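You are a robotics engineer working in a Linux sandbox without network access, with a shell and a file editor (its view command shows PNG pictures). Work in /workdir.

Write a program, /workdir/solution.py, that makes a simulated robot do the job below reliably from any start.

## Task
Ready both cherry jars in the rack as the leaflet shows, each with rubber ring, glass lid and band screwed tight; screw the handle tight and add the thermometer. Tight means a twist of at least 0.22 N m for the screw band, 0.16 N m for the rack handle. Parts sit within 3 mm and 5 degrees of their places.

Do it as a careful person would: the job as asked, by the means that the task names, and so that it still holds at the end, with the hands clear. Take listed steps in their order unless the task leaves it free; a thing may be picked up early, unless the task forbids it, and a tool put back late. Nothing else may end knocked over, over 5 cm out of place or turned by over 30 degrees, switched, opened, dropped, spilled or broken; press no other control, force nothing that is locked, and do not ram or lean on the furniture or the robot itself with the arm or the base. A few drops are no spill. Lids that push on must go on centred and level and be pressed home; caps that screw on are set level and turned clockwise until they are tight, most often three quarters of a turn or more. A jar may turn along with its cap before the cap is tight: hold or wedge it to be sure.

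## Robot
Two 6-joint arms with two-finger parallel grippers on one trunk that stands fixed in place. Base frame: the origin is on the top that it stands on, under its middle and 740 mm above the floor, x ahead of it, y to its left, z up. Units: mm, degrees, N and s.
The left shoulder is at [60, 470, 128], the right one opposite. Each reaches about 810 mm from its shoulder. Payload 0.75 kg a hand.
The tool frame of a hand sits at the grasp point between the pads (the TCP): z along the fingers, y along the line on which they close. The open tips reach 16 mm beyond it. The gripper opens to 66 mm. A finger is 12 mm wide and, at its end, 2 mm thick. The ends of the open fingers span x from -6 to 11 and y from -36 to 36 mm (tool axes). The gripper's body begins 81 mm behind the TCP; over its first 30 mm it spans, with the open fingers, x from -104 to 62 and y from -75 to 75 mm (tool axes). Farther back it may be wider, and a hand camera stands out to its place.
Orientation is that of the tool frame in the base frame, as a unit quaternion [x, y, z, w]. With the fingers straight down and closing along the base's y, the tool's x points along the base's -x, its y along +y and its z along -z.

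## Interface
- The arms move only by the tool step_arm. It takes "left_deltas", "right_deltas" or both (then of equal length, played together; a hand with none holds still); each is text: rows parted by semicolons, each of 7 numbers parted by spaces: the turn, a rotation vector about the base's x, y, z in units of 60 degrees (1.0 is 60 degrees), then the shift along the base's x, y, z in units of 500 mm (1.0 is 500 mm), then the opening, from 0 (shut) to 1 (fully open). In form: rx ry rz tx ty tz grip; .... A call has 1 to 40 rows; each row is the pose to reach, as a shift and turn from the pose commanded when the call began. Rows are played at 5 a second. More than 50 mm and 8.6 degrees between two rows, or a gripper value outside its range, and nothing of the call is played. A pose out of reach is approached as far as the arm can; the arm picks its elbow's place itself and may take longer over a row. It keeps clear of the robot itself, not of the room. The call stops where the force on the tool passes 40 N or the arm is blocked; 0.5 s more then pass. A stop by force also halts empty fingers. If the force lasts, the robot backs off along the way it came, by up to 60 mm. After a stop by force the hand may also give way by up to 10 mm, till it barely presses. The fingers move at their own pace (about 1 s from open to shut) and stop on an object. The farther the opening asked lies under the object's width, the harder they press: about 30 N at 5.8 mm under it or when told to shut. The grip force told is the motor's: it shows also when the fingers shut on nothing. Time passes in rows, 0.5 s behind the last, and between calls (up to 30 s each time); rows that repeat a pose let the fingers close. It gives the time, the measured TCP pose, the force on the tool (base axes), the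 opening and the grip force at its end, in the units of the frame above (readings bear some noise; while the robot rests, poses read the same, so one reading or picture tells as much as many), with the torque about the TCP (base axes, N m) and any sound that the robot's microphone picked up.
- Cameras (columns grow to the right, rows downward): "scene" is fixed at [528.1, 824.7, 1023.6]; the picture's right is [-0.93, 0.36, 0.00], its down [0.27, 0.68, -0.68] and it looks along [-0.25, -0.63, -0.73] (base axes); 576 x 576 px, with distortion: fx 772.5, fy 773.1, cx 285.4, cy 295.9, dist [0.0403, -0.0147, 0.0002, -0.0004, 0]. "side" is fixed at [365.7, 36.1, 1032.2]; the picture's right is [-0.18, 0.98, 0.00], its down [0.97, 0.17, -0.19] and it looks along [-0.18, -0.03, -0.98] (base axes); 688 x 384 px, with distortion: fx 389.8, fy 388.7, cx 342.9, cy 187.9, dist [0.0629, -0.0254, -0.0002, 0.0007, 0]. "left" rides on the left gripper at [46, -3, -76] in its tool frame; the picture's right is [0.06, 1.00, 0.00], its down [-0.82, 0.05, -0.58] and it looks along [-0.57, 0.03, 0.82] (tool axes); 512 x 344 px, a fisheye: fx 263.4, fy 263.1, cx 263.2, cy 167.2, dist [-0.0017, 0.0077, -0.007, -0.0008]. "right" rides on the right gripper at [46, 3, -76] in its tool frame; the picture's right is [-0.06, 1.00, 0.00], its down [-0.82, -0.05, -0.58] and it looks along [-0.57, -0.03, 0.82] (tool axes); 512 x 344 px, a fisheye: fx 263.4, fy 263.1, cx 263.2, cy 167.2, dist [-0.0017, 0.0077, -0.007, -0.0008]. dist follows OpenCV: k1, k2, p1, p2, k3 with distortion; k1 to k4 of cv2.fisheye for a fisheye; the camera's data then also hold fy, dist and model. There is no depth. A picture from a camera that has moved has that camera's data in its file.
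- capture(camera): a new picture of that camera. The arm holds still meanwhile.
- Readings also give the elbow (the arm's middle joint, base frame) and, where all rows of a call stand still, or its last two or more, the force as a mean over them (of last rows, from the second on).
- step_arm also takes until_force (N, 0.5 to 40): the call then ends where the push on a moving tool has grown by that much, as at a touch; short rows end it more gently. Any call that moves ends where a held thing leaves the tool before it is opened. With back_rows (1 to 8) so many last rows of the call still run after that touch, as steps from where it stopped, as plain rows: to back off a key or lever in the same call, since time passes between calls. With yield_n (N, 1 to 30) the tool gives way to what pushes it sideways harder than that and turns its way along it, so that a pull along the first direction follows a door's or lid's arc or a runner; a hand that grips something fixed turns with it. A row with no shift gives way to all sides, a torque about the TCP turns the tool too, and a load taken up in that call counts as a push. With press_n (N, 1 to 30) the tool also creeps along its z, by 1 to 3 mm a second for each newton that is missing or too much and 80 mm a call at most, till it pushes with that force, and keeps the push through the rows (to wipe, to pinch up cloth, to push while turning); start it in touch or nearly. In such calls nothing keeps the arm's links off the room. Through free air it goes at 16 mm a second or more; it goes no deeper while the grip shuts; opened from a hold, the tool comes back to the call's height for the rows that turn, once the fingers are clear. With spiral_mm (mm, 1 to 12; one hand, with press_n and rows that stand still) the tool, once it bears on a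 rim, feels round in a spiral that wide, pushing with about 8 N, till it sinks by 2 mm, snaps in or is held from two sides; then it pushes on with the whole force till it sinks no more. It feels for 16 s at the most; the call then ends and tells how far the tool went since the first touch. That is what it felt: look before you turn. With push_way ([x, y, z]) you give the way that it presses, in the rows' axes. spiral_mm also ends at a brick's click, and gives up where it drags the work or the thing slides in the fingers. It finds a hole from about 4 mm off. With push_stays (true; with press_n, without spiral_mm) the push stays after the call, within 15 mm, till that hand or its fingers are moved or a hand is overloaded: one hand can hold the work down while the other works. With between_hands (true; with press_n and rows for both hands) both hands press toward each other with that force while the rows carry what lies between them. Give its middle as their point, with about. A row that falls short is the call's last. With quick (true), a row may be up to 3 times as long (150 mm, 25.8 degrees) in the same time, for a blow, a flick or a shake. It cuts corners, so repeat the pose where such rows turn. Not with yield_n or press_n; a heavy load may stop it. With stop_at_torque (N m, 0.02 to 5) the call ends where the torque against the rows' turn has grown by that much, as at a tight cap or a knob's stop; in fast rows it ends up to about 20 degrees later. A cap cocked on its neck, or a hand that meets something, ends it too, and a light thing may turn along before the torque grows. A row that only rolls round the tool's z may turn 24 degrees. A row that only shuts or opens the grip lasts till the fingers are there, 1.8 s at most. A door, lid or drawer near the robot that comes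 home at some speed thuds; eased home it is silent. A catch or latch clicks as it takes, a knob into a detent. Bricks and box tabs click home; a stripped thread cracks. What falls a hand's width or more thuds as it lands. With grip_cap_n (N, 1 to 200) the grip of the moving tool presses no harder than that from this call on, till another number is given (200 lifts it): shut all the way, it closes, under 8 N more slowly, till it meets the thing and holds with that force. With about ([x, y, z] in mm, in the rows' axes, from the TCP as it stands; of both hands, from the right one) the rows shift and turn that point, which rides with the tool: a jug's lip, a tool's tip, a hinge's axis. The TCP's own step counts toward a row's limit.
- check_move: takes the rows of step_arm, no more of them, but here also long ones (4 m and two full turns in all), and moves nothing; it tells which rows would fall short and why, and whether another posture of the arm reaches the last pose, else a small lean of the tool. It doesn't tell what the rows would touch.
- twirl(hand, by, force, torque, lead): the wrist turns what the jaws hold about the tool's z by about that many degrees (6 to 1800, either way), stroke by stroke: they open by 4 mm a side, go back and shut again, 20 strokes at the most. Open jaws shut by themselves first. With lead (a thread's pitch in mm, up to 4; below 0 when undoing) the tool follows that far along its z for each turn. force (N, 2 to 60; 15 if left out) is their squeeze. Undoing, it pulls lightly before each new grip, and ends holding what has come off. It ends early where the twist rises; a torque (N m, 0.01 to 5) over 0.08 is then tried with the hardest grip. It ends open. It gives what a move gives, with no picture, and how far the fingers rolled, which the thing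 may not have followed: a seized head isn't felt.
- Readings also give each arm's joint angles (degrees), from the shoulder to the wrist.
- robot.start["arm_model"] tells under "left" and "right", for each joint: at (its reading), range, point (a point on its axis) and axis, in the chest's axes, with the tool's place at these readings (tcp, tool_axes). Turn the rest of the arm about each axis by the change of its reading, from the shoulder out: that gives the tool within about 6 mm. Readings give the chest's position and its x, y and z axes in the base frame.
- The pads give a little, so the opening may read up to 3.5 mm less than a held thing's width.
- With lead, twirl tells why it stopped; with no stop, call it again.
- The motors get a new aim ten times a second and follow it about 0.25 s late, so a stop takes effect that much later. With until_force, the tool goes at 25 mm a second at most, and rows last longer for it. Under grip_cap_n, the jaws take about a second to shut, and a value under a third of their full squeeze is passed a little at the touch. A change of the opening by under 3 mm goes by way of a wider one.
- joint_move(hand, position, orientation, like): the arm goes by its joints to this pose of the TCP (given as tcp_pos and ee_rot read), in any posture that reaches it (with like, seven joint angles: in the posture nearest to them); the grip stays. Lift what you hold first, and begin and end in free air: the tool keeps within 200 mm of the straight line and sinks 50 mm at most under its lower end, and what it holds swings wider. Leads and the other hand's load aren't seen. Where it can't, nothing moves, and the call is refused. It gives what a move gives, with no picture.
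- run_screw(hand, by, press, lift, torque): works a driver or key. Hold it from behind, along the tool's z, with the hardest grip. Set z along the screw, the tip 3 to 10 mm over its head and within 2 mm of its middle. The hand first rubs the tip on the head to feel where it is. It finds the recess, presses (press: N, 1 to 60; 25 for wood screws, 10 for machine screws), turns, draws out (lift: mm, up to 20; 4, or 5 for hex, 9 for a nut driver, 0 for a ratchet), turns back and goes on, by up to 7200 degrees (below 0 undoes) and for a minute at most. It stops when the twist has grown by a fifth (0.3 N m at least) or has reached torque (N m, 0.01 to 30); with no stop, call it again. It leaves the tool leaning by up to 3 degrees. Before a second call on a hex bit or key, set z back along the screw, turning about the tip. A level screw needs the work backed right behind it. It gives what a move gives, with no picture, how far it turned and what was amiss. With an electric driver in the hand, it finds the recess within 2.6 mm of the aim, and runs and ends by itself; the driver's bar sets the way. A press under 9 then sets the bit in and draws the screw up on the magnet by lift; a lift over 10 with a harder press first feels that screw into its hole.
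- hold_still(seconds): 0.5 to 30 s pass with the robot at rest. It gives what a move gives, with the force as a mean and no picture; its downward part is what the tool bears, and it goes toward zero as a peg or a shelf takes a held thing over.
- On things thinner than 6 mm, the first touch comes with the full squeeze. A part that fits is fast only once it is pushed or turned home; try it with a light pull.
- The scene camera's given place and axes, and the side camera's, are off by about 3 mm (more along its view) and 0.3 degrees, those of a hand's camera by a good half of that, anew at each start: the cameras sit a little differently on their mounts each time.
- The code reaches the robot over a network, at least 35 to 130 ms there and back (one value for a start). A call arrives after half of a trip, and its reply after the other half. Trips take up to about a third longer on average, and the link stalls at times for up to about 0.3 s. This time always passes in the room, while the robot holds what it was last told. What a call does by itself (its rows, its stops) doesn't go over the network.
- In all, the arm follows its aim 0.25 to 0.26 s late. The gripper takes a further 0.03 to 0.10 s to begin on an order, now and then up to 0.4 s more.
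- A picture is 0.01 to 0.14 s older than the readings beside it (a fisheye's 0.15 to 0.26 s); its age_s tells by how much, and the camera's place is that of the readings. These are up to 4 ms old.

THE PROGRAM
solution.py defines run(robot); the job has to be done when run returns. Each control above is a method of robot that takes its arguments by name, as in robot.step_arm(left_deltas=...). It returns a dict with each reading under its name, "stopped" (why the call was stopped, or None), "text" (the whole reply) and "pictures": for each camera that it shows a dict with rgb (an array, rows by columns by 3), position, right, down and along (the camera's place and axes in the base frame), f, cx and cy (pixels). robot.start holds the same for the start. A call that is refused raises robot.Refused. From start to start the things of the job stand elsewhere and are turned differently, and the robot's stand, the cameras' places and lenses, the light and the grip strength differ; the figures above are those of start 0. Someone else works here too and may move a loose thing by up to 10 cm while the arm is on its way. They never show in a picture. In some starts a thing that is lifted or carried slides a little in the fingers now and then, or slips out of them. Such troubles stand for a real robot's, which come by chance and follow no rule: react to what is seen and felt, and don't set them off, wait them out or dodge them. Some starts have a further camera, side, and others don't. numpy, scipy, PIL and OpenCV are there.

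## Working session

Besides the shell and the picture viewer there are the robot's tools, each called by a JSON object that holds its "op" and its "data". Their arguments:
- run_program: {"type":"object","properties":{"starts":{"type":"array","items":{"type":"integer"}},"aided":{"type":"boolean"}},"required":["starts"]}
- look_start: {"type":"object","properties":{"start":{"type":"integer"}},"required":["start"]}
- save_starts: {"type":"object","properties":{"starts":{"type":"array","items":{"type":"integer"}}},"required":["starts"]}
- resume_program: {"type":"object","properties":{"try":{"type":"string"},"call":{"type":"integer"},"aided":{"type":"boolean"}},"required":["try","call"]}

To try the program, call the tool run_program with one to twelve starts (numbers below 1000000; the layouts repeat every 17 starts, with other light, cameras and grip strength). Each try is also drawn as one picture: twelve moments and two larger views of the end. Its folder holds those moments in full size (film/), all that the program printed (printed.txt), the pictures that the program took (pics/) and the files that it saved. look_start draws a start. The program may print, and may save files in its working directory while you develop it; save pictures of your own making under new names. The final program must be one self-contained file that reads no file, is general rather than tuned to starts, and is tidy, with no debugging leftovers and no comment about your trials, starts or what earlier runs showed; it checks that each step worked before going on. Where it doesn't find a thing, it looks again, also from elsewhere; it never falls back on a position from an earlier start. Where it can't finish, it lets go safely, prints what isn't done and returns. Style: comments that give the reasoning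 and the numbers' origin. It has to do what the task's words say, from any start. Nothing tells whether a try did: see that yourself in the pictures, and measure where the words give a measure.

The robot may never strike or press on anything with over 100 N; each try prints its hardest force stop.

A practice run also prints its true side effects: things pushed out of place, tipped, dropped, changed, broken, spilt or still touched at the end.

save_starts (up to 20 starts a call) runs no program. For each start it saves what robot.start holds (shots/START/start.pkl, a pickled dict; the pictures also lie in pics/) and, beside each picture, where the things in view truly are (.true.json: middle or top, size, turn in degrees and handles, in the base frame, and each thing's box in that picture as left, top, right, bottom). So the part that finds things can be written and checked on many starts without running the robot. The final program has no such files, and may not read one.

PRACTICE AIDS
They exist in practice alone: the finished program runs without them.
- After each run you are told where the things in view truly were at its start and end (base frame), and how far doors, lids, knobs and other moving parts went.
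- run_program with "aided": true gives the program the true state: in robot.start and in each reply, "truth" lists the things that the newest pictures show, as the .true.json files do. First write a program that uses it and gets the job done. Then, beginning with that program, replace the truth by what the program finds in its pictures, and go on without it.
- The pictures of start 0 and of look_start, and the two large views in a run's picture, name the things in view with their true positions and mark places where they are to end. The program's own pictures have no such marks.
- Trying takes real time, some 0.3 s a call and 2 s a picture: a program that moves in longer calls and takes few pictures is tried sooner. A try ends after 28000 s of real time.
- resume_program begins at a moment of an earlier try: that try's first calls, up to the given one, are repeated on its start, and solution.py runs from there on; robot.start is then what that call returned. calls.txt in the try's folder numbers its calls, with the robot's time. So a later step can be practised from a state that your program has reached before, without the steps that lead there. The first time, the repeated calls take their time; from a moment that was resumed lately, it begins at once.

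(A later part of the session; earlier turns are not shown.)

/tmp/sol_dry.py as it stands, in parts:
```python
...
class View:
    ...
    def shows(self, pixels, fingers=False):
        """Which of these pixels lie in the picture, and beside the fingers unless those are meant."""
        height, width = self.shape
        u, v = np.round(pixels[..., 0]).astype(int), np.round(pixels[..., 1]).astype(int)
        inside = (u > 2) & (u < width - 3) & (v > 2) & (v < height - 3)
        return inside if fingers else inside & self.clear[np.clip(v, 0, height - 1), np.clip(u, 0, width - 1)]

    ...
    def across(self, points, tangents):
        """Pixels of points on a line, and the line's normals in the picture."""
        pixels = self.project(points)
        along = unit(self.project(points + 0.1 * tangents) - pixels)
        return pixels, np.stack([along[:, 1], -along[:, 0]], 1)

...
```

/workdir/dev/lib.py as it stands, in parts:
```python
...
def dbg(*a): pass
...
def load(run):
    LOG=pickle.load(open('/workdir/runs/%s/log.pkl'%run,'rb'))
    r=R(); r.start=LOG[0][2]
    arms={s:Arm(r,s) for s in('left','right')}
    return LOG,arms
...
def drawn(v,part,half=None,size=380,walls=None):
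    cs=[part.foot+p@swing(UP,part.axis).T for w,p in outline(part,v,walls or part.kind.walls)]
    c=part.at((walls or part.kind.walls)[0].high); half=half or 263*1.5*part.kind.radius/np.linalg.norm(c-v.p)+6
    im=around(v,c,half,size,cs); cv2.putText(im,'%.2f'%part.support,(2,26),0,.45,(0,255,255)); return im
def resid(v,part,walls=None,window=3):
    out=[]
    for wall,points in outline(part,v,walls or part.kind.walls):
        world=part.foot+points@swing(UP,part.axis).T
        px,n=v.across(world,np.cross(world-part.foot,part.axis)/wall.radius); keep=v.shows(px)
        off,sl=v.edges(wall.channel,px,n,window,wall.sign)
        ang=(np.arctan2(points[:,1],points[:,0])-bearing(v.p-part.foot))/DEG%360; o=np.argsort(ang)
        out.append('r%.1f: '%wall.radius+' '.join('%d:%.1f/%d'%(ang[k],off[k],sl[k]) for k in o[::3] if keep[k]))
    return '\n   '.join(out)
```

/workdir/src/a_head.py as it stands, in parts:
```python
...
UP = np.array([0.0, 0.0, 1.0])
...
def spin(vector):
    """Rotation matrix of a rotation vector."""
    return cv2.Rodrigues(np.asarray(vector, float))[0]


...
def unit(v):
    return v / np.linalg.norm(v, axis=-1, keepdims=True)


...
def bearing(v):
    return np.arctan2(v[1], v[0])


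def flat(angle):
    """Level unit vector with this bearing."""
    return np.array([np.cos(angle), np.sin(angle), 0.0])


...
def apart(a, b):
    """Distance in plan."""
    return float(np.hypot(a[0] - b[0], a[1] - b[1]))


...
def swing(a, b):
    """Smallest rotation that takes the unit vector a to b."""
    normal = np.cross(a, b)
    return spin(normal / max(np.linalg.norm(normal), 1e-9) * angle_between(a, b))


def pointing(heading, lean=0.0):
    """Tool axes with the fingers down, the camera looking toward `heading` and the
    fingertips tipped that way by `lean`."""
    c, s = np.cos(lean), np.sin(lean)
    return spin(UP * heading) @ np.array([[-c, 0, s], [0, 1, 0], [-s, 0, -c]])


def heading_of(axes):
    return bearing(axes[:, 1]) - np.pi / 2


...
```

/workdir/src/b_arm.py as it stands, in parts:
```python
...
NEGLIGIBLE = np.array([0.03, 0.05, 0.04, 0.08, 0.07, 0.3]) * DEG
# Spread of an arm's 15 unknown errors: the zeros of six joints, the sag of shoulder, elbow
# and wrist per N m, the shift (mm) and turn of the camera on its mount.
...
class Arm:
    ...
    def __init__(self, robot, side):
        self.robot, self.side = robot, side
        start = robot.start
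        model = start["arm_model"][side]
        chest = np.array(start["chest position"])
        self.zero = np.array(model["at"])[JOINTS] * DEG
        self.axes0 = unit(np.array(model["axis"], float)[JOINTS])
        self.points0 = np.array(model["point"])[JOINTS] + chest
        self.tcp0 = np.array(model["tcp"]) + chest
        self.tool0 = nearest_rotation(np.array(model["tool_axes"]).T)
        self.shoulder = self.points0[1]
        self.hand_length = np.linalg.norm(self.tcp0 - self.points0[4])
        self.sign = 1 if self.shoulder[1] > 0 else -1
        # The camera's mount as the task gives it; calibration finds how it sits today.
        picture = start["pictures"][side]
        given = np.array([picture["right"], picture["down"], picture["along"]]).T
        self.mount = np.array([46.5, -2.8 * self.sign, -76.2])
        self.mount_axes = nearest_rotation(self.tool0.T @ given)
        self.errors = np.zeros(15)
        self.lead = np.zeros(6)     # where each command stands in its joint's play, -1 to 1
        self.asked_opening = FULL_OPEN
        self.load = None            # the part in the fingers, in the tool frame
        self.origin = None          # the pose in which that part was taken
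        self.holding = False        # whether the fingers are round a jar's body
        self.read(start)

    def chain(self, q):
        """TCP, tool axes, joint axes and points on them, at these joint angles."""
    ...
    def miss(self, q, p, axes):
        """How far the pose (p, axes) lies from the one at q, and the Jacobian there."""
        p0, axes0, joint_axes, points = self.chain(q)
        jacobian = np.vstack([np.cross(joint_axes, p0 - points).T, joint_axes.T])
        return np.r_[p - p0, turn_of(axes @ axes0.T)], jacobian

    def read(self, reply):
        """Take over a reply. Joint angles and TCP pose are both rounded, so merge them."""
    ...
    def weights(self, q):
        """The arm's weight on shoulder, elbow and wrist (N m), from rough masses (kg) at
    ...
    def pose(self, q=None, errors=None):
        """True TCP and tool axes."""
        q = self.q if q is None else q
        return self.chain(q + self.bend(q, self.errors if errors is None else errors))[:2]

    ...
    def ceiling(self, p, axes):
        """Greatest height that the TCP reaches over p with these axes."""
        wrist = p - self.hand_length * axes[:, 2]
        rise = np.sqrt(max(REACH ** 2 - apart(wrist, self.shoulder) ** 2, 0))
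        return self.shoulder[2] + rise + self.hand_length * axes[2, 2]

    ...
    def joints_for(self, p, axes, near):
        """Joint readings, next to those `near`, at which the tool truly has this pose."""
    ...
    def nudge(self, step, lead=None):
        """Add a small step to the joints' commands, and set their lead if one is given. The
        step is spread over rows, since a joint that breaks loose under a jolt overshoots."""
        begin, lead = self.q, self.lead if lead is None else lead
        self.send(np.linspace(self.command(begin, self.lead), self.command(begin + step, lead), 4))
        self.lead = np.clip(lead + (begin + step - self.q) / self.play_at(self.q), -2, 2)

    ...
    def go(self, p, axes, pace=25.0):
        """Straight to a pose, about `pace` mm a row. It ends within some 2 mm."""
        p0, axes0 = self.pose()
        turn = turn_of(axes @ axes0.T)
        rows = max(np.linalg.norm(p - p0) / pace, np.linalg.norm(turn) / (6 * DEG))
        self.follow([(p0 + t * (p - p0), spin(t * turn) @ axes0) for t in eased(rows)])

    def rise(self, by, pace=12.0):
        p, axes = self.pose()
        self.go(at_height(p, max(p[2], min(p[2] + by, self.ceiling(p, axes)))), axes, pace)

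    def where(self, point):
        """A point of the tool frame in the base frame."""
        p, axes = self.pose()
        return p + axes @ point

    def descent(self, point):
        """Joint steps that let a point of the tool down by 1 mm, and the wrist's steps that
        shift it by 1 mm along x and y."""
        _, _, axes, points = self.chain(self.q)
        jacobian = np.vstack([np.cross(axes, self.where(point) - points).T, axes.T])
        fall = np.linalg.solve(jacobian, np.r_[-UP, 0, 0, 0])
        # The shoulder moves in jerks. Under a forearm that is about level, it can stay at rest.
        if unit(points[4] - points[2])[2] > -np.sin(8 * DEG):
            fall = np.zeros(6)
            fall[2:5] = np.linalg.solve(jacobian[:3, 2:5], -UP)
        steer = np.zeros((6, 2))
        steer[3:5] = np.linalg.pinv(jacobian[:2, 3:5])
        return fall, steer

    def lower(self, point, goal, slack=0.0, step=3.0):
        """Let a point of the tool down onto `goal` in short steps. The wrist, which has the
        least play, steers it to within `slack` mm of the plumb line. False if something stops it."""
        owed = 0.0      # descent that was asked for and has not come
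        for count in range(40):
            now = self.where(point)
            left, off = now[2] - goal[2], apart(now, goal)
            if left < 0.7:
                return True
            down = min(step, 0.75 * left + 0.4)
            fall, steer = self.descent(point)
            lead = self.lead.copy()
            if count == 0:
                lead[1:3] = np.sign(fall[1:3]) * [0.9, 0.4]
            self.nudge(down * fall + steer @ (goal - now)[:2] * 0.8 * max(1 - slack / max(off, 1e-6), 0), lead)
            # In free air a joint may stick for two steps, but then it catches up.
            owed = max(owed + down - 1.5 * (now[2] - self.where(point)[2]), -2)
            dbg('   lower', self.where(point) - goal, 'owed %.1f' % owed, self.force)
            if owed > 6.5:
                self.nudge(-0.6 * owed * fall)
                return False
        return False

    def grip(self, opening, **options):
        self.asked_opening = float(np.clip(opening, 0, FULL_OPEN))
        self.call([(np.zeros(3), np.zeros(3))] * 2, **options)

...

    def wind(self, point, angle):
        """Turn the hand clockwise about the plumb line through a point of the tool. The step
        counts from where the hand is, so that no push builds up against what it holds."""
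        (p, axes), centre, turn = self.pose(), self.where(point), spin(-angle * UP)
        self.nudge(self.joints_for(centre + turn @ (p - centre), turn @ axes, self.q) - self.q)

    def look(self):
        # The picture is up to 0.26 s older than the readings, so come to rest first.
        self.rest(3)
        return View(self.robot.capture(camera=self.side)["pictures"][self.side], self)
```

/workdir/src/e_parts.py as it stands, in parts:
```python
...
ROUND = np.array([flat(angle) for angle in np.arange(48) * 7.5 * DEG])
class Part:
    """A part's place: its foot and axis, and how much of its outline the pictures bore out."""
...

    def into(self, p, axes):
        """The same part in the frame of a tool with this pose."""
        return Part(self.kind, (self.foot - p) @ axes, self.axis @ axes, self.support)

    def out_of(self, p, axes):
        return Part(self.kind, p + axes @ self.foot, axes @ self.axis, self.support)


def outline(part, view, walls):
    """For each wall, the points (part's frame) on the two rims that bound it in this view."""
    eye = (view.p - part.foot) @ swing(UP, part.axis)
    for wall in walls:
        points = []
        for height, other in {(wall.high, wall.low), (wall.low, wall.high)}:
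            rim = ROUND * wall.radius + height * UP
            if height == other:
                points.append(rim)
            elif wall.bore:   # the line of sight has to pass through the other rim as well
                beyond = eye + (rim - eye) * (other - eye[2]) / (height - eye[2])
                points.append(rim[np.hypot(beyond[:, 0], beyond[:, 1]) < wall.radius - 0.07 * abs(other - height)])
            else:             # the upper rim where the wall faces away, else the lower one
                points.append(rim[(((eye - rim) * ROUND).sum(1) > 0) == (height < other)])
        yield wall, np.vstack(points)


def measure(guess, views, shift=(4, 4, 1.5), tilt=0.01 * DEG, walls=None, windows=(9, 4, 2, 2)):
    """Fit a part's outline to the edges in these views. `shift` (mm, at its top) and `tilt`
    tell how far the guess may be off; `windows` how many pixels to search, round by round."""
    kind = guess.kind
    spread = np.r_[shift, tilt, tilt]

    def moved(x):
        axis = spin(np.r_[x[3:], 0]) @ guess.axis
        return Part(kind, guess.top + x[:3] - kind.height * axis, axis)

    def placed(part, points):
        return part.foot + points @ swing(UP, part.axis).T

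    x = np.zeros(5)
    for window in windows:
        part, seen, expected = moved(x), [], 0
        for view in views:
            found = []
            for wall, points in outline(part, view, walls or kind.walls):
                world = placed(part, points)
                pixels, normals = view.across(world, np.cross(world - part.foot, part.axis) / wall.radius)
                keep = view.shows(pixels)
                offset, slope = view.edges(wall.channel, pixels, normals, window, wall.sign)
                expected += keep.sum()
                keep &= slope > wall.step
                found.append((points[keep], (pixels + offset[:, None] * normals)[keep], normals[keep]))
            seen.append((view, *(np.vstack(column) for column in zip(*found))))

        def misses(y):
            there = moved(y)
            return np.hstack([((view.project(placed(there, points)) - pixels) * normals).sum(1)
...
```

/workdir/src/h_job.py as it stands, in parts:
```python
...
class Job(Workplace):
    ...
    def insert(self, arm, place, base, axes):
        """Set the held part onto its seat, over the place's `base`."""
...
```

```bash
cd /workdir && cat src/x9.py src/x8.py && cat dev/sh.py dev/jt.py
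```

```text
def run(robot):
    robot = Logged(robot)
    job = Job(robot)
    arm, other = job.arms[1], job.arms[0]
    job.park(other)
    rk = [t for t in robot.start['truth'] if t['name'] == 'boiler rack'][0]['centre']
    for name, p, lean in (('mid', np.array([rk[0], rk[1] - 60, 135.]), 0), ('far', np.array([rk[0], 120, 125.]), 12)):
        axes = pointing(bearing(p - arm.shoulder), lean * DEG)
        p[2] = min(p[2], arm.ceiling(p, axes))
        top = at_height(p, min(240, arm.ceiling(p, axes)))
        for wig in (1.5, 6):
            arm.go(p - [0, 40, 0], axes); arm.go(p, axes, 10); arm.rest(3)
            dbg('=====', name, wig, arm.pose()[0], arm.q / DEG, arm.lead)
            for joint, size, count in ((4, .05, 16), (4, -.05, 20), (3, .05, 14), (1, .2, 20)):
                out = []; p0, q0 = arm.pose()[0], arm.q
                for k in range(count):
                    c = arm.command(arm.q, np.zeros(6)); step = np.zeros(6); step[joint] = size * DEG
                    w = np.zeros(6); w[5] = wig * DEG
                    arm.send([c, c + step + w, c + step])
                    out.append(np.r_[arm.pose()[0] - p0, (arm.q - q0) / DEG, arm.force])
                out = np.array(out); dbg('==', joint, size)
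                for nm, c in (('x', 0), ('y', 1), ('z', 2), ('Fy', 10), ('Fz', 11)): dbg('   ', nm, out[:, c].round(1))
    dump()


def run(robot):
    robot = Logged(robot)
    job = Job(robot)
    arm, other = job.arms[1], job.arms[0]
    job.park(other)
    rk = [t for t in robot.start['truth'] if t['name'] == 'boiler rack'][0]['centre']
    Z = np.zeros(3)
    for name, p, lean in (('far', np.array([rk[0], 120, 125.]), 12),):
        axes = pointing(bearing(p - arm.shoulder), lean * DEG)
        p[2] = min(p[2], arm.ceiling(p, axes))
        top = at_height(p, min(240, arm.ceiling(p, axes)))
        arm.go(top, axes); arm.go(p, axes, 10); arm.rest(3)
        p0, q0 = arm.pose()[0], arm.q
        def block(tag, f, n=12):
            out = []
            for k in range(n):
                f(k); out.append(np.r_[arm.pose()[0] - p0, (arm.q - q0) / DEG, arm.force])
            out = np.array(out)
            dbg('==', tag)
            for nm, c in (('x', 0), ('y', 1), ('z', 2), ('q2', 4), ('q3', 5), ('q5', 7), ('Fy', 10), ('Fz', 11)): dbg('   ', nm, out[:, c])
        block('rest', lambda k: arm.rest(2))
        block('tiny .01 2 rows', lambda k: arm.call([(Z, UP * .01 * (-1) ** k)] * 2))
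        block('tiny .3 1 row', lambda k: arm.call([(Z, UP * .3 * (-1) ** k)]))
        block('tiny .3 + 4 still', lambda k: arm.call([(Z, UP * .3 * (-1) ** k)] * 5))
        block('1.5 1 row', lambda k: arm.call([(Z, UP * 1.5 * (-1) ** k)]))
        block('1.5 + 4 still', lambda k: arm.call([(Z, UP * 1.5 * (-1) ** k)] * 5))
        block('1.5 until', lambda k: arm.call([(Z, UP * 1.5 * (-1) ** k)], until_force=40))
        block('turn .1', lambda k: arm.call([(np.array([.1 * DEG, 0, 0]) * (-1) ** k, Z)]))
        block('rest', lambda k: arm.rest(2))
        quat = [float(v) for v in Rotation.from_matrix(axes).as_quat()]
        def jm(d):
            arm.read(robot.joint_move(hand=arm.side, position=[float(v) for v in p + d], orientation=quat))
        block('joint_move same', lambda k: jm(Z), 8)
        block('joint_move 1.5', lambda k: jm(UP * 1.5 * (k % 2)))
        block('joint_move down', lambda k: jm(-UP * 1.0 * k), 24)
        block('step down 1', lambda k: arm.call([(Z, -UP * 1.0)]), 16)
    dump()
# sh.py run out ncols scale idx[:x0,y0,x1,y1] ...
import sys,pickle,cv2,numpy as np
LOG=pickle.load(open('/workdir/runs/%s/log.pkl'%sys.argv[1],'rb')); nc=int(sys.argv[3]); sc=float(sys.argv[4]); ims=[]
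items=[]
for a in sys.argv[5:]:
    i,_,box=a.partition(':')
    if '-' in i:
        lo,hi=map(int,i.split('-')); items+=[(j,box) for j in range(lo,min(hi+1,len(LOG))) if LOG[j][0]=='capture']
    else: items.append((int(i),box))
for i,box in items:
    n,k,o=LOG[i]; im=o['pictures'][k['camera']]['rgb'][...,::-1]
    if box: x0,y0,x1,y1=map(int,box.split(',')); im=im[y0:y1,x0:x1]
    im=cv2.resize(np.ascontiguousarray(im),None,fx=sc,fy=sc,interpolation=cv2.INTER_CUBIC if sc>=1 else cv2.INTER_AREA); cv2.putText(im,'%d %s'%(i,k['camera'][0]),(2,14),0,.5,(0,255,255)); ims.append(im)
h=max(i.shape[0] for i in ims); w=max(i.shape[1] for i in ims); ims=[cv2.copyMakeBorder(i,0,h-i.shape[0],0,w-i.shape[1],0) for i in ims]
while len(ims)%nc: ims.append(np.zeros_like(ims[0]))
cv2.imwrite('/workdir/v/'+sys.argv[2],np.vstack([np.hstack(ims[i:i+nc]) for i in range(0,len(ims),nc)]))
# exact command track: per call final command and reading, in joint space
import sys; sys.path.insert(0,'/workdir/dev')
from lib import *
def track(run,s,d0=(-.7,-1.5,8),r0=(-.38,-.2,0)):
    LOG,arms=load(run); a=arms[s]
    p=a.chain(a.q)[0]+d0; Rc=spin(np.array(r0)*DEG)@a.chain(a.q)[1]; qc=a.q.copy(); out=[]
    for i,(n,k,o) in enumerate(LOG[1:],1):
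        if s+'_deltas' not in k: continue
        a.read(o); rows=[np.array(r.split(),float) for r in k[s+'_deltas'].split(';')]; path=[]
        for v in rows:
            try: qc=a.joints_for(p+v[3:6]*500,spin(v[:3]*60*DEG)@Rc,qc)
            except Trouble: return a,out
            path.append(qc)
        p=p+v[3:6]*500; Rc=spin(v[:3]*60*DEG)@Rc
        _,J=a.miss(a.q,p,Rc); tau=J.T@np.r_[a.force/1000,a.torque*0]+J[3:].T@a.torque
        out.append(dict(i=i,path=np.array(path),qc=qc,q=a.q.copy(),tau=tau,w=a.weights(a.q),op=a.opening,t=o['t'],F=a.force))
        if o['stopped']: break
    return a,out
if __name__=='__main__':
    a,T=track(sys.argv[1],sys.argv[2]); lo,hi=int(sys.argv[3]),int(sys.argv[4])
    for b,c in zip(T,T[1:]):
        if lo<=c['i']<=hi:
            J=[0,1,2,3,4]
            f=lambda v:' '.join('%5.2f'%x for x in v)
            print(c['i'],'%2d'%len(c['path']),'dcmd',f(np.clip((c['qc']-b['qc'])/DEG,-9.9,9.9)[J]),'| dq',f(np.clip((c['q']-b['q'])/DEG,-9.9,9.9)[J]),'| e',f(((c['qc']-c['q'])/DEG)[J]),'| tau',f(c['tau'][J]))
```

```bash
cd /workdir && cat > dev/fz.py <<'EOF'
import sys; sys.path.insert(0,'/workdir/dev')
from lib import *
import re
rows=[]
for run in sorted(os.listdir('/workdir/runs')):
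    if not run.startswith(sys.argv[1]): continue
    LOG,arms=load(run)
    prev=None
    for line in open('/workdir/runs/%s/dev.txt'%run):
        m=re.match(r'(\d+)\s+lower \[(.*?)\] owed (\S+)',line)
        if not m: prev=None; continue
        i=int(m.group(1)); d=np.array(m.group(2).split(),float); n,k,o=LOG[i]
        s='left' if 'left_deltas' in k else 'right'; a=arms[s]; a.read(o); p,Rm=a.chain(a.q)[:2]
        _,J=a.miss(a.q,p,Rm); tau=J.T@np.r_[a.force/1000,a.torque]
        if prev is not None: rows.append((int(run.split('start')[1]),apart(p,a.shoulder),a.weights(a.q)[1],tau[1],tau[2],a.force[2],prev-d[2],d[2],float(m.group(3)),a.opening))
        prev=d[2]
R=np.array(rows); print(len(R))
free=R[(R[:,6]>1.0)]
for lo,hi in((100,250),(250,330),(330,400),(400,470),(470,530),(530,700)):
    F=free[(free[:,1]>lo)&(free[:,1]<=hi)]
    if len(F): print(lo,hi,len(F),'w',F[:,2].mean().round(1),'tau1',np.percentile(F[:,3],[1,10,50,90,99]),'tau2',np.percentile(F[:,4],[1,10,50,90,99]),'Fz',np.percentile(F[:,5],[1,10,50,90,99]))
for st in np.unique(R[:,0]):
    F=free[(free[:,0]==st)&(free[:,1]>400)]; print(int(st),len(F),'tau1',np.percentile(F[:,3],[1,10,50,90,99]),'Fz',np.percentile(F[:,5],[1,10,50,90,99]))
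B=R[R[:,8]>6.5]; print('blocked',len(B)); print(B[::3,[0,1,3,4,5,7,9]])
EOF
python3 dev/fz.py 015; grep -h "TIGHT" runs/015_*/dev.txt | cut -c1-110
```

```text
2030
100 250 88 w 2.0 tau1 [-0.98 -0.8  -0.55 -0.3  -0.1 ] tau2 [-1.72 -1.46 -0.89 -0.35  0.24] Fz [1.07 2.74 3.5  4.33 4.91]
250 330 172 w 3.3 tau1 [-1.21 -1.07 -0.8  -0.52 -0.25] tau2 [-1.55 -1.32 -0.92 -0.48  0.4 ] Fz [1.31 2.41 3.4  4.1  4.59]
330 400 363 w 4.6 tau1 [-3.27 -1.31 -0.94 -0.52  0.23] tau2 [-2.89 -1.38 -0.94 -0.3   0.55] Fz [-0.1   1.72  3.    4.    9.23]
400 470 317 w 5.8 tau1 [-2.37 -1.2  -0.62  0.16  0.66] tau2 [-2.39 -1.89 -0.91  0.02  1.05] Fz [-1.05  0.    2.3   3.4   6.62]
470 530 145 w 6.8 tau1 [-3.14 -1.36 -0.86  0.19  0.86] tau2 [-3.61 -2.36 -1.82 -0.77  0.26] Fz [-1.37  0.2   2.5   3.6   6.68]
530 700 246 w 7.8 tau1 [-4.42 -1.82 -0.98  0.58  1.77] tau2 [-4.68 -2.78 -2.08 -0.73  1.69] Fz [-3.38 -0.9   2.1   3.55  8.06]
0 32 tau1 [-2.89 -1.3  -0.04  0.42  0.64] Fz [-1.33 -0.5   0.55  2.69  6.42]
2 178 tau1 [-2.46 -1.47 -0.98 -0.3   0.63] Fz [-0.97  1.07  2.7   3.6   6.31]
4 151 tau1 [-3.05 -1.39 -0.93  0.02  1.07] Fz [-1.95  0.5   2.5   3.5   6.95]
5 34 tau1 [-1.98 -0.47 -0.06  0.4   1.24] Fz [-2.54 -0.74  0.5   1.57  3.77]
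7 166 tau1 [-3.25 -1.42 -0.79 -0.14  0.89] Fz [-2.27  0.85  2.4   3.4   6.57]
9 28 tau1 [-1.36 -1.26 -0.09  0.34  0.85] Fz [-1.63 -0.7   0.55  2.9   3.3 ]
10 18 tau1 [-0.96 -0.63  0.06  0.55  0.63] Fz [-0.97 -0.8   0.25  1.15  2.  ]
11 14 tau1 [-2.97 -2.14  0.49  1.15  1.33] Fz [-2.17 -1.94 -0.5   3.92  5.4 ]
13 17 tau1 [-4.96 -2.56 -0.51  0.47  0.62] Fz [-0.98 -0.72  0.9   4.84  7.89]
14 28 tau1 [-4.16 -1.29 -0.01  0.72  2.51] Fz [-4.87 -1.25  0.4   2.45  7.72]
15 19 tau1 [-3.24 -1.75 -0.25  0.75  0.89] Fz [-1.2  -1.12  0.7   3.86  6.63]
16 23 tau1 [-4.9  -2.34 -0.32  0.68  1.88] Fz [-3.33 -0.66  1.1   4.18  8.51]
blocked 74
[[  0.   581.2   -5.35  -5.18   9.7    2.4   46.3 ]
 [ 11.   601.35  -4.33  -4.52   7.7    1.86  46.7 ]
 [ 11.   605.56  -4.7   -4.77   8.     3.32  46.7 ]
 [ 13.   544.73  -5.01  -4.65   9.6    2.18  46.9 ]
 [ 14.   561.46  -5.38  -5.24   9.9    1.33  47.  ]
 [ 15.   385.4   -6.15  -4.5   17.1    4.05  46.1 ]
 [ 15.   386.21  -7.24  -5.9   19.7    5.11  45.8 ]
 [ 15.   383.33  -6.75  -6.35  18.5    1.89  45.8 ]
 [ 15.   383.69  -7.2   -5.63  19.8    3.93  45.8 ]
 [ 15.   383.21  -7.97  -6.01  21.3    3.51  46.1 ]
 [ 15.   382.99  -8.25  -6.21  22.7    4.14  45.8 ]
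 [ 15.   383.34  -6.91  -4.8   19.3    4.13  45.8 ]
 [ 15.   387.19  -6.93  -5.11  18.7    4.34  45.8 ]
 [ 15.   385.87  -7.09  -5.34  19.4    2.83  45.8 ]
 [ 15.   385.92  -7.18  -4.61  19.6    3.77  45.4 ]
 [ 15.   386.67  -7.18  -6.38  19.     4.15  45.1 ]
 [ 15.   386.11  -7.37  -5.85  20.     2.87  44.5 ]
 [ 15.   383.76  -8.04  -5.77  21.7    4.38  44.2 ]
 [ 15.   385.79  -8.16  -5.78  21.2    4.31  44.2 ]
 [ 15.   387.07  -7.87  -4.95  21.6    4.08  44.2 ]
 [ 15.   385.9   -7.15  -5.68  19.     4.71  44.2 ]
 [ 15.   387.26  -7.94  -5.46  21.6    4.42  44.2 ]
 [  2.   565.13  -0.68  -0.35   1.6    4.74  52.8 ]
 [  5.   556.33  -0.49   0.04   0.6    3.21  46.9 ]
 [  7.   604.75  -1.78  -2.17   3.3    5.93  65.9 ]]
690 TIGHT [0.03 0.04 0.05 0.01 0.05 0.04 0.04 0.04 0.04 0.47] [187.32  51.33  -1.78] r rack [186, -17, 22] y91
863 TIGHT [0.06 0.02 0.06 0.08 0.04 0.03 0.06 0.09 0.07 0.46] [191.32 -79.08  -2.48] r rack [185, -16, 22] y91
650 TIGHT [0.07 0.1  0.08 0.05 0.08 0.08 0.09 0.05 0.09 0.36] [220.08  46.47  -1.71] r rack [212, -16, 22] y76
815 TIGHT [ 0.02  0.02  0.05 -0.04  0.07  0.03 -0.01  0.08  0.04  0.42] [189.2  -78.09  -6.53] r rack [211, -1
679 TIGHT [0.03 0.02 0.06 0.04 0.01 0.01 0.07 0.03 0.06 0.51] [159.27   0.17  -2.45] r rack [152, -66, 22] y84
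```

View /workdir/v/a.png

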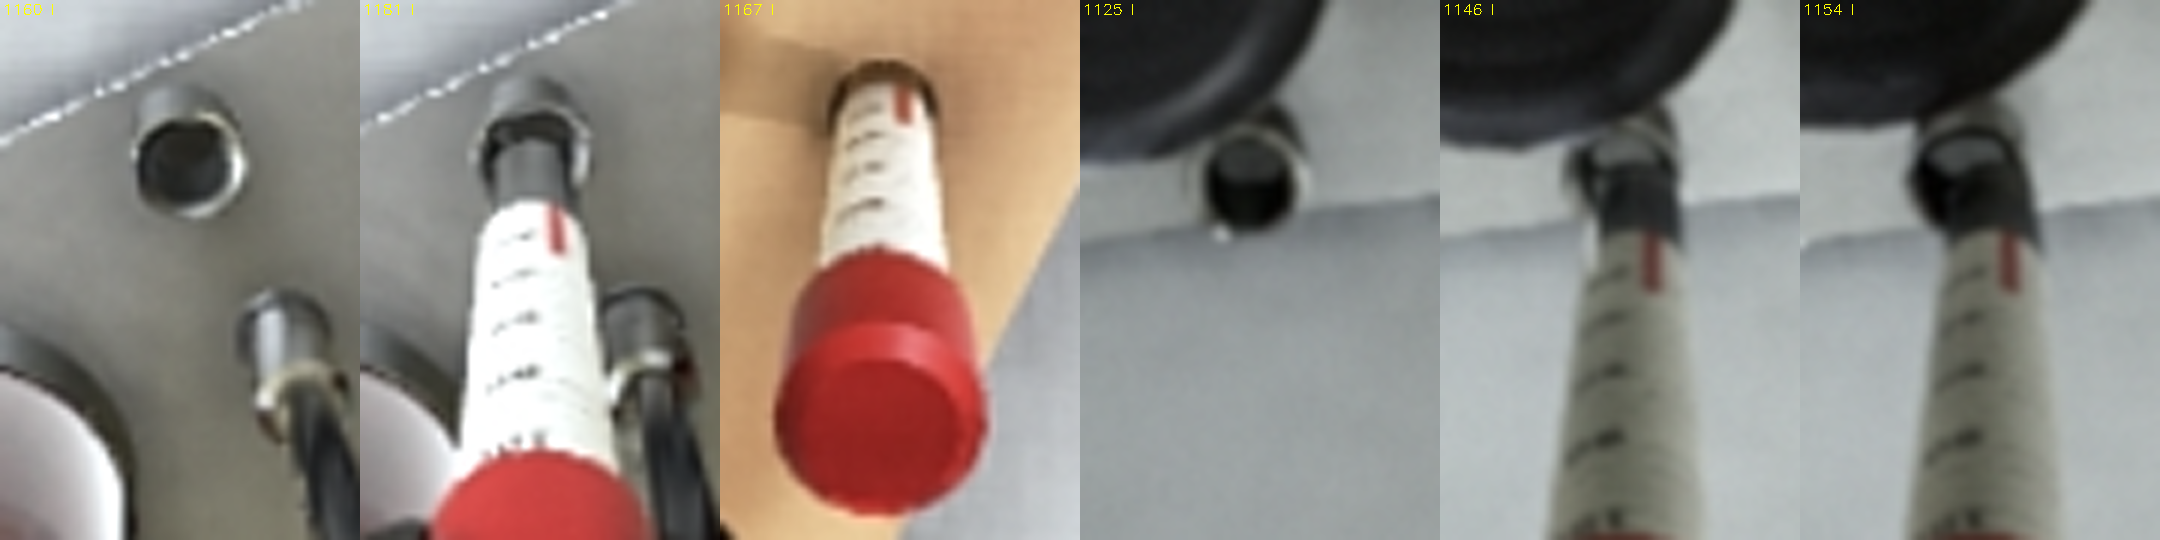

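```bash
cd /workdir && cp -r src src_old_1730 && python3 - <<'EOF'
import re
def sub(path, old, new):
    s = open(path).read()
    assert s.count(old) == 1, (path, old, s.count(old))
    open(path, 'w').write(s.replace(old, new))
def between(path, a, b, new):
    s = open(path).read(); i = s.index(a); j = s.index(b, i) if b else len(s)
    open(path, 'w').write(s[:i] + new + s[j:])

# ---- geometry
between('src/a_head.py', 'def pointing(', 'def heading_of', '''def pointing(heading, lean=0.0, bank=0.0):
    """Tool axes with the fingers down, the camera looking toward `heading`, and the
    fingertips tipped that way by `lean` and to the left by `bank`."""
    c, s = np.cos(lean), np.sin(lean)
    return spin(UP * heading) @ spin([bank, 0, 0]) @ np.array([[-c, 0, s], [0, 1, 0], [-s, 0, -c]])


''')

# ---- arm
sub('src/b_arm.py', "# Spread of an arm's 15", "# Friction alone reads as up to 5 N upward while the hand sinks; more means that it bears on something.\nBEARING = 7.0\n# Spread of an arm's 15")
sub('src/b_arm.py', "self.origin = None          # the pose in which that part was taken", "self.origin = None          # that part where it was taken, and the tool's axes there")
between('src/b_arm.py', '    def rise(', '    def grip(', '''    def where(self, point):
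        """A point of the tool frame in the base frame."""
        p, axes = self.pose()
        return p + axes @ point

    def above(self, p, axes, point, height):
        """The pose from which `lower` arrives at (p, axes): a point of the tool stands higher,
        but the elbow is the same, so the hand is tipped outward by about 0.1 degrees a mm."""
        wrist = p - self.hand_length * axes[:, 2]
        hand, outward = p + axes @ point - wrist, unit(wrist - self.shoulder)
        arc = UP - outward * outward[2]
        tipped = swing(unit(hand), unit(hand + height * (UP - arc * hand[2] / (arc @ hand)))) @ axes
        return p + (axes - tipped) @ point + height * UP, tipped

    def rise(self, by, pace=12.0):
        p, axes = self.pose()
        self.go(*((p + by * UP, axes) if p[2] + by < self.ceiling(p, axes) else self.above(p, axes, np.zeros(3), by)), pace)

    def lower(self, point, goal, gate=0.0, slack=0.7):
        """Let a point of the tool down onto `goal` in short steps; False if it bears on something
        before that. The elbow moves in jerks, so it rests: the shoulder lets the hand down and the
        wrist steers it. At `gate` mm over the goal the point has to be within `slack` mm of the
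        plumb line. Below that, what it has entered guides it."""
        patience = 30
        for _ in range(90):
            miss = goal - self.where(point)
            left, off = -miss[2], np.hypot(*miss[:2])
            dbg('   lower', -miss, self.force, self.lead)
            if left < 0.6:
                return True
            _, _, axes, points = self.chain(self.q)
            levers = np.cross(axes, self.where(point) - points).T
            fall, steer = np.zeros(6), np.zeros(6)
            fall[[1, 3, 4]] = np.linalg.solve(levers[:, [1, 3, 4]], -UP)
            if self.force[2] > BEARING and patience < 30:
                self.nudge(-2 * fall)
                return False
            down = min(1.5 + 0.25 * abs(left - gate), 4, 0.75 * left + 0.4)
            if left > gate - 1 and off > 0.6 * slack:
                steer[3:5] = np.linalg.pinv(levers[:2, 3:5]) @ miss[:2] * min(0.7, 2 / off)
                if off > slack + 0.15 * max(left - gate - 3, 0) and patience > 0:
                    down, patience = 0, patience - 1
            step = down * fall + steer
            # A wrist joint that turns round has its play to cross: jump the first half of it.
            self.nudge(step, np.where((steer * self.lead < 0) & (step * self.lead < 0), 0, self.lead))
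            patience = min(patience, 29)
        return False

''')
between('src/b_arm.py', '    def wind(', '    def look(', '''    def wind(self, point, angle, pitch):
        """Turn the hand clockwise about the plumb line through a point of the tool, following a
        thread down. The step counts from where the hand is, so that no push builds up."""
        (p, axes), centre, turn = self.pose(), self.where(point), spin(-angle * UP)
        p = centre + turn @ (p - centre) - pitch * angle / (2 * np.pi) * UP
        self.nudge(self.joints_for(p, turn @ axes, self.q) - self.q)

''')

# ---- parts
between('src/e_parts.py', '    def into(', 'def measure(', '''    def into(self, p, axes):
        """The same part in the frame of a tool with this pose."""
        return Part(self.kind, (self.foot - p) @ axes, self.axis @ axes, self.support)

    def out_of(self, p, axes):
        return Part(self.kind, p + axes @ self.foot, axes @ self.axis, self.support)

    def hides(self, eye, points):
        """Which of these points the part hides from the eye, or nearly."""
        turn = swing(UP, self.axis)
        eye, rays = (eye - self.foot) @ turn, (points - eye) @ turn
        cuts = eye + rays * (np.linspace(0, self.kind.height, 12)[:, None, None] - eye[2]) / rays[:, 2:]
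        radii = np.hypot(cuts[..., 0], cuts[..., 1])
        return (radii.min(0) < self.kind.radius + 1.5) & (radii.max(0) > self.kind.hole - 1.5)


def outline(part, view, walls):
    """For each wall, points and tangents (part's frame) of the lines that bound it in this view."""
    eye = (view.p - part.foot) @ swing(UP, part.axis)
    distance = np.hypot(*eye[:2])
    for wall in walls:
        points = []
        for height, other in {(wall.high, wall.low), (wall.low, wall.high)}:
            rim = ROUND * wall.radius + height * UP
            if height == other:
                points.append(rim)
            elif wall.bore:   # the line of sight has to pass through the other rim as well
                beyond = eye + (rim - eye) * (other - eye[2]) / (height - eye[2])
                passes = np.hypot(beyond[:, 0], beyond[:, 1]) < wall.radius - 0.07 * abs(other - height)
                # Seen too much aslant, the lower rim drowns in reflections.
                points.append(rim[passes & ((other - height) * distance < 10.5 * (eye[2] - height))])
            elif height < other or wall not in part.kind.stem:
                # The lower rim where the wall faces the eye, else the upper one.
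                points.append(rim[(((eye - rim) * ROUND).sum(1) > 0) == (height < other)])
        points = np.vstack(points)
        tangents = np.cross(points, UP) / wall.radius
        if wall in part.kind.stem and distance > 2 * wall.radius:
            for side in (1, -1):
                flank = wall.radius * flat(bearing(eye) + side * np.arccos(wall.radius / distance))
                points = np.vstack([points, flank + np.linspace(wall.low, wall.high, 14)[1:-1, None] * UP])
                tangents = np.vstack([tangents, np.tile(-side * UP, (12, 1))])
        yield wall, points, tangents


''')
sub('src/e_parts.py', '''            for wall, points in outline(part, view, walls or kind.walls):
                world = placed(part, points)
                pixels, normals = view.across(world, np.cross(world - part.foot, part.axis) / wall.radius)
                keep = view.shows(pixels)
''', '''            for wall, points, tangents in outline(part, view, walls or kind.walls):
                world = placed(part, points)
                pixels, normals = view.across(world, placed(part, tangents) - part.foot)
                keep = view.shows(pixels) & ~(behind.hides(view.p, world) if behind else np.False_)
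''')
sub('src/e_parts.py', "walls=None, windows=(9, 4, 2, 2)):", "walls=None, windows=(9, 4, 2, 2), behind=None):")
sub('src/e_parts.py', '''how many pixels to search, round by round."""''', '''how many pixels to search, round by round.
    Edges `behind` a held part are left out."""''')
sub('dev/lib.py', "for w,p in outline(", "for w,p,t in outline(")
sub('dev/lib.py', "for wall,points in outline(", "for wall,points,tg in outline(")
sub('dev/lib.py', "np.cross(world-part.foot,part.axis)/wall.radius)", "tg@swing(UP,part.axis).T)")
EOF
grep -n "thermometer\|in hand\|locate" runs/015_start2/dev.txt | tail -32 | cut -c1-220; grep -n "thermometer\|in hand\|locate" runs/015_start4/dev.txt | tail -32 | cut -c1-220; python3 - <<'EOF'
import pickle
s=pickle.load(open('/workdir/shots/2/start.pkl','rb'))
import json,glob
for t in json.load(open(glob.glob('/workdir/shots/2/pics/*scene.true.json')[0]))['things'] if 0 else []: print(t)
L=pickle.load(open('/workdir/runs/015_start2/log.pkl','rb'))
for t in L[0][2]['truth']:
    if t['name'] in('bottling thermometer','rack handle','handle holder','boiler rack'): print(t)
EOF
```

```text
574:872 locate stud [ 0.07 -0.24  0.  ] 0.6
588:897 in hand [  4.39   0.8  154.85] [-0.03  0.8  -0.02] top [-0.29  0.11 -0.01] tilt 1.3 0.78 ('off', array([ 4.7,  0.5, -0.6]), [40.0, 203.0], 'tilt', 1)
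589:897 locate tube [-0.02 -0.08  0.12] 1.0 None
590:897 locate stud [ 0.04  0.19 -0.  ] 0.44
603:910 in hand [  6.14  -0.32 154.91] [ 1.74 -1.12  0.06] top [-0.29  0.17  0.11] tilt 2.04 0.6 ('off', array([ 4.5,  1. , -0.3]), [18.0, 182.0], 'tilt', 1)
604:918 locate tube [-0.08 -2.87  0.13] 0.92 None
605:918 locate stud [ 0.23 -0.31  0.  ] 0.46
609:924 locate rack handle [ 0.94 -2.66 -0.69] 0.96 ('off', array([ 5.4,  1.2, -1.2]), [17.0, 180.0], 'tilt', 0)
624:943 locate rack handle [-0.57 -2.16 -0.65] 0.92 ('off', array([ 5.9,  1.1, -0.1]), [17.0, 180.0], 'tilt', 0)
634:956 locate rack handle [-0.49 -2.18 -0.86] 0.94 ('off', array([ 6. ,  1. , -0.4]), [17.0, 180.0], 'tilt', 0)
644:969 locate rack handle [-0.78 -2.67 -0.99] 0.94 ('off', array([ 5.7,  1.5, -0.5]), [17.0, 180.0], 'tilt', 0)
655:983 locate rack handle [-0.76 -2.82 -0.98] 0.94 ('off', array([ 5.7,  1.4, -0.5]), [16.0, 179.0], 'tilt', 0)
666:997 locate rack handle [-0.77 -2.88 -1.25] 0.94 ('off', array([ 5.7,  1.3, -0.8]), [16.0, 179.0], 'tilt', 0)
675:1009 locate rack handle [-0.67 -2.7  -1.84] 0.94 ('off', array([ 5.8,  1.5, -0.3]), [16.0, 179.0], 'tilt', 0)
687:1024 locate rack handle [-0.8  -2.82 -1.78] 0.94 ('off', array([ 5.6,  1.4, -0.3]), [16.0, 179.0], 'tilt', 0)
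696:1036 locate rack handle [-0.78 -2.76 -2.09] 0.94 ('off', array([ 5.7,  1.5, -0.6]), [15.0, 178.0], 'tilt', 0)
707:1050 locate rack handle [-1.32 -4.01 -2.12] 0.96 ('off', array([ 6.1,  1.2, -0.6]), [15.0, 178.0], 'tilt', 0)
718:1064 locate rack handle [-1.27 -3.82 -2.44] 0.96 ('off', array([ 6.2,  1.4, -0.9]), [15.0, 178.0], 'tilt', 0)
731:1080 locate rack handle [-1.4  -4.   -2.42] 0.94 ('off', array([6. , 1.2, 0.1]), [15.0, 178.0], 'tilt', 0)
742:1094 locate rack handle [-1.26 -4.   -2.85] 0.94 ('off', array([ 6.2,  1.2, -0.3]), [15.0, 178.0], 'tilt', 0)
753:1108 locate rack handle [-1.2  -4.4  -3.11] 0.94 ('off', array([ 6.2,  1.8, -0.6]), [14.0, 177.0], 'tilt', 0)
765:1123 locate rack handle [-1.2  -4.56 -3.2 ] 0.4 ('off', array([ 6.2,  1.7, -0.7]), [14.0, 177.0], 'tilt', 0)
777:1137 locate rack handle [ 1.28 -2.65  2.25] 0.11 ('off', array([8.7, 3.6, 4.7]), [14.0, 177.0], 'tilt', 0)
789:1151 locate rack handle [ 1.21 -3.29  1.13] 0.08 ('off', array([8.7, 2.9, 4.6]), [14.0, 177.0], 'tilt', 0)
793:1154 ##### the thermometer t 1560.6
794:1154 ===== thermometer tube left -210.25 0.0
795:1160 locate tube [-1.8  -6.25  0.14] 0.9 None
796:1160 pick thermometer [ 62.47 309.52   5.68] gap 81 heading -89
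806:1181 in hand [  7.41  -2.39 156.36] [ 1.65 -2.39  2.65] top [-1.21  0.67  2.75] tilt 2.39 0.42 ('off', array([ 6.1,  1. , -2. ]), [57.0, 209.0], 'tilt', 1)
807:1181 locate tube [-0.44  0.12  0.15] 0.65 None
814:1188 inserted thermometer [ 1.21 -0.33 38.  ] ([229.0, -25.0, 124.0], [48.0, 200.0], 2, -51.0)
823:1205 FAILED the thermometer the thermometer could not be fitted
567:862 locate stud [-1.04 -0.33  0.  ] 0.29
577:873 in hand [  6.09   3.62 152.8 ] [1.7  0.47 0.11] top [-0.27 -0.14  0.17] tilt 1.12 0.69 ('off', array([-4.8,  0.6, -1. ]), [17.0, 181.0], 'tilt', 0)
578:881 locate tube [-0.51  2.02  0.15] 0.98 None
579:881 locate stud [ 0.76  1.17 -0.  ] 0.69
583:887 locate rack handle [ 1.33  3.04 -0.6 ] 0.85 ('off', array([-1.6,  0.4, -1.1]), [17.0, 180.0], 'tilt', 0)
599:907 locate rack handle [-0.06 -1.26 -0.45] 0.88 ('off', array([-1.7,  0.1,  0. ]), [17.0, 180.0], 'tilt', 0)
609:920 locate rack handle [-0.17 -1.17 -0.64] 0.88 ('off', array([-1.8,  0.2, -0.1]), [17.0, 180.0], 'tilt', 0)
622:936 locate rack handle [-0.15 -1.13 -1.01] 0.92 ('off', array([-1.8,  0.3, -0.5]), [16.0, 179.0], 'tilt', 0)
632:949 locate rack handle [-0.69 -2.16 -1.12] 0.9 ('off', array([-2.3,  0.2, -0.6]), [16.0, 179.0], 'tilt', 0)
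642:962 locate rack handle [-0.31 -2.4  -1.22] 0.88 ('off', array([-1.9, -0. , -0.7]), [16.0, 179.0], 'tilt', 0)
654:977 locate rack handle [-0.48 -2.22 -1.54] 0.92 ('off', array([-2.1,  0.2, -0. ]), [16.0, 179.0], 'tilt', 0)
664:990 locate rack handle [-0.23 -2.53 -1.68] 0.88 ('off', array([-1.8, -0.1, -0.2]), [16.0, 179.0], 'tilt', 0)
676:1005 locate rack handle [-0.81 -2.13 -2.17] 0.88 ('off', array([-2.4,  0.3, -0.7]), [15.0, 178.0], 'tilt', 0)
685:1017 locate rack handle [-0.45 -2.29 -2.24] 0.9 ('off', array([-2.1,  0.1, -0.7]), [15.0, 178.0], 'tilt', 0)
697:1032 locate rack handle [-0.81 -3.62 -2.39] 0.9 ('off', array([-1.4, -0.2, -0.9]), [15.0, 178.0], 'tilt', 0)
707:1045 locate rack handle [-0.79 -3.64 -2.47] 0.79 ('off', array([-1.4, -0.2,  0. ]), [15.0, 178.0], 'tilt', 0)
719:1060 locate rack handle [-0.76 -3.49 -2.77] 0.88 ('off', array([-1.4, -0.1, -0.3]), [15.0, 178.0], 'tilt', 0)
728:1072 locate rack handle [-0.95 -3.51 -2.88] 0.81 ('off', array([-1.6, -0.1, -0.4]), [14.0, 177.0], 'tilt', 0)
741:1088 locate rack handle [-0.96 -3.28 -3.26] 0.88 ('off', array([-1.6,  0.1, -0.8]), [14.0, 177.0], 'tilt', 0)
751:1101 locate rack handle [-0.76 -3.5  -3.36] 0.85 ('off', array([-1.4, -0.1, -0.9]), [14.0, 177.0], 'tilt', 0)
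763:1116 locate rack handle [-0.95 -3.47 -3.72] 0.79 ('off', array([-1.6, -0.1, -0.2]), [14.0, 177.0], 'tilt', 0)
766:1119 ##### the thermometer t 1516.2
767:1119 ===== thermometer tube left -28.79 6.0
768:1125 locate tube [-2.67 -5.24  0.07] 0.85 None
769:1125 pick thermometer [ 28.27 210.76   3.03] gap 97 heading -97
780:1146 in hand [ 21.32   2.19 152.61] [ 1.57  2.19 -1.14] top [ 0.08 -0.4  -0.95] tilt 0.87 0.53 ('off', array([-5. , -0.2,  0.4]), [57.0, 209.0], 'tilt', 1)
781:1146 locate tube [ 3.74 -0.12  0.01] 0.54 None
786:1150 inserted thermometer [ 1.21  0.26 38.41] ([258.0, -28.0, 122.0], [45.0, 198.0], 1, 137.0)
787:1154 in hand [ 21.81   1.79 152.73] [ 0.49 -0.4   0.12] top [-0.12  0.07  0.18] tilt 1.94 0.52 ('off', array([-5.2, -0.7,  0.2]), [44.0, 197.0], 'tilt', 2)
788:1154 locate tube [4.15 0.23 0.07] 0.42 None
789:1154 inserted thermometer [-2.04  2.07 37.14] ([257.0, -27.0, 121.0], [44.0, 197.0], 2, 137.0)
798:1171 FAILED the thermometer the thermometer could not be fitted
{'name': 'boiler rack', 'centre': [186.0, -18.0, 22.0], 'size': [216.0, 112.0, 44.0], 'yaw': 91.0, 'tilt': 0, 'foot_top_z': [0.0, 44.0]}
{'name': 'bottling thermometer', 'centre': [61.0, 310.0, 82.0], 'size': [16.0, 16.0, 152.0], 'yaw': 72.0, 'tilt': 0, 'foot_top_z': [6.0, 158.0]}
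{'name': 'rack handle', 'centre': [37.0, 234.0, 88.0], 'size': [32.0, 32.0, 163.0], 'yaw': 72.0, 'tilt': 0, 'foot_top_z': [6.0, 169.0]}
{'name': 'handle holder', 'centre': [49.0, 272.0, 20.0], 'size': [140.0, 60.0, 40.0], 'yaw': 72.0, 'tilt': 0, 'foot_top_z': [0.0, 40.0]}
```

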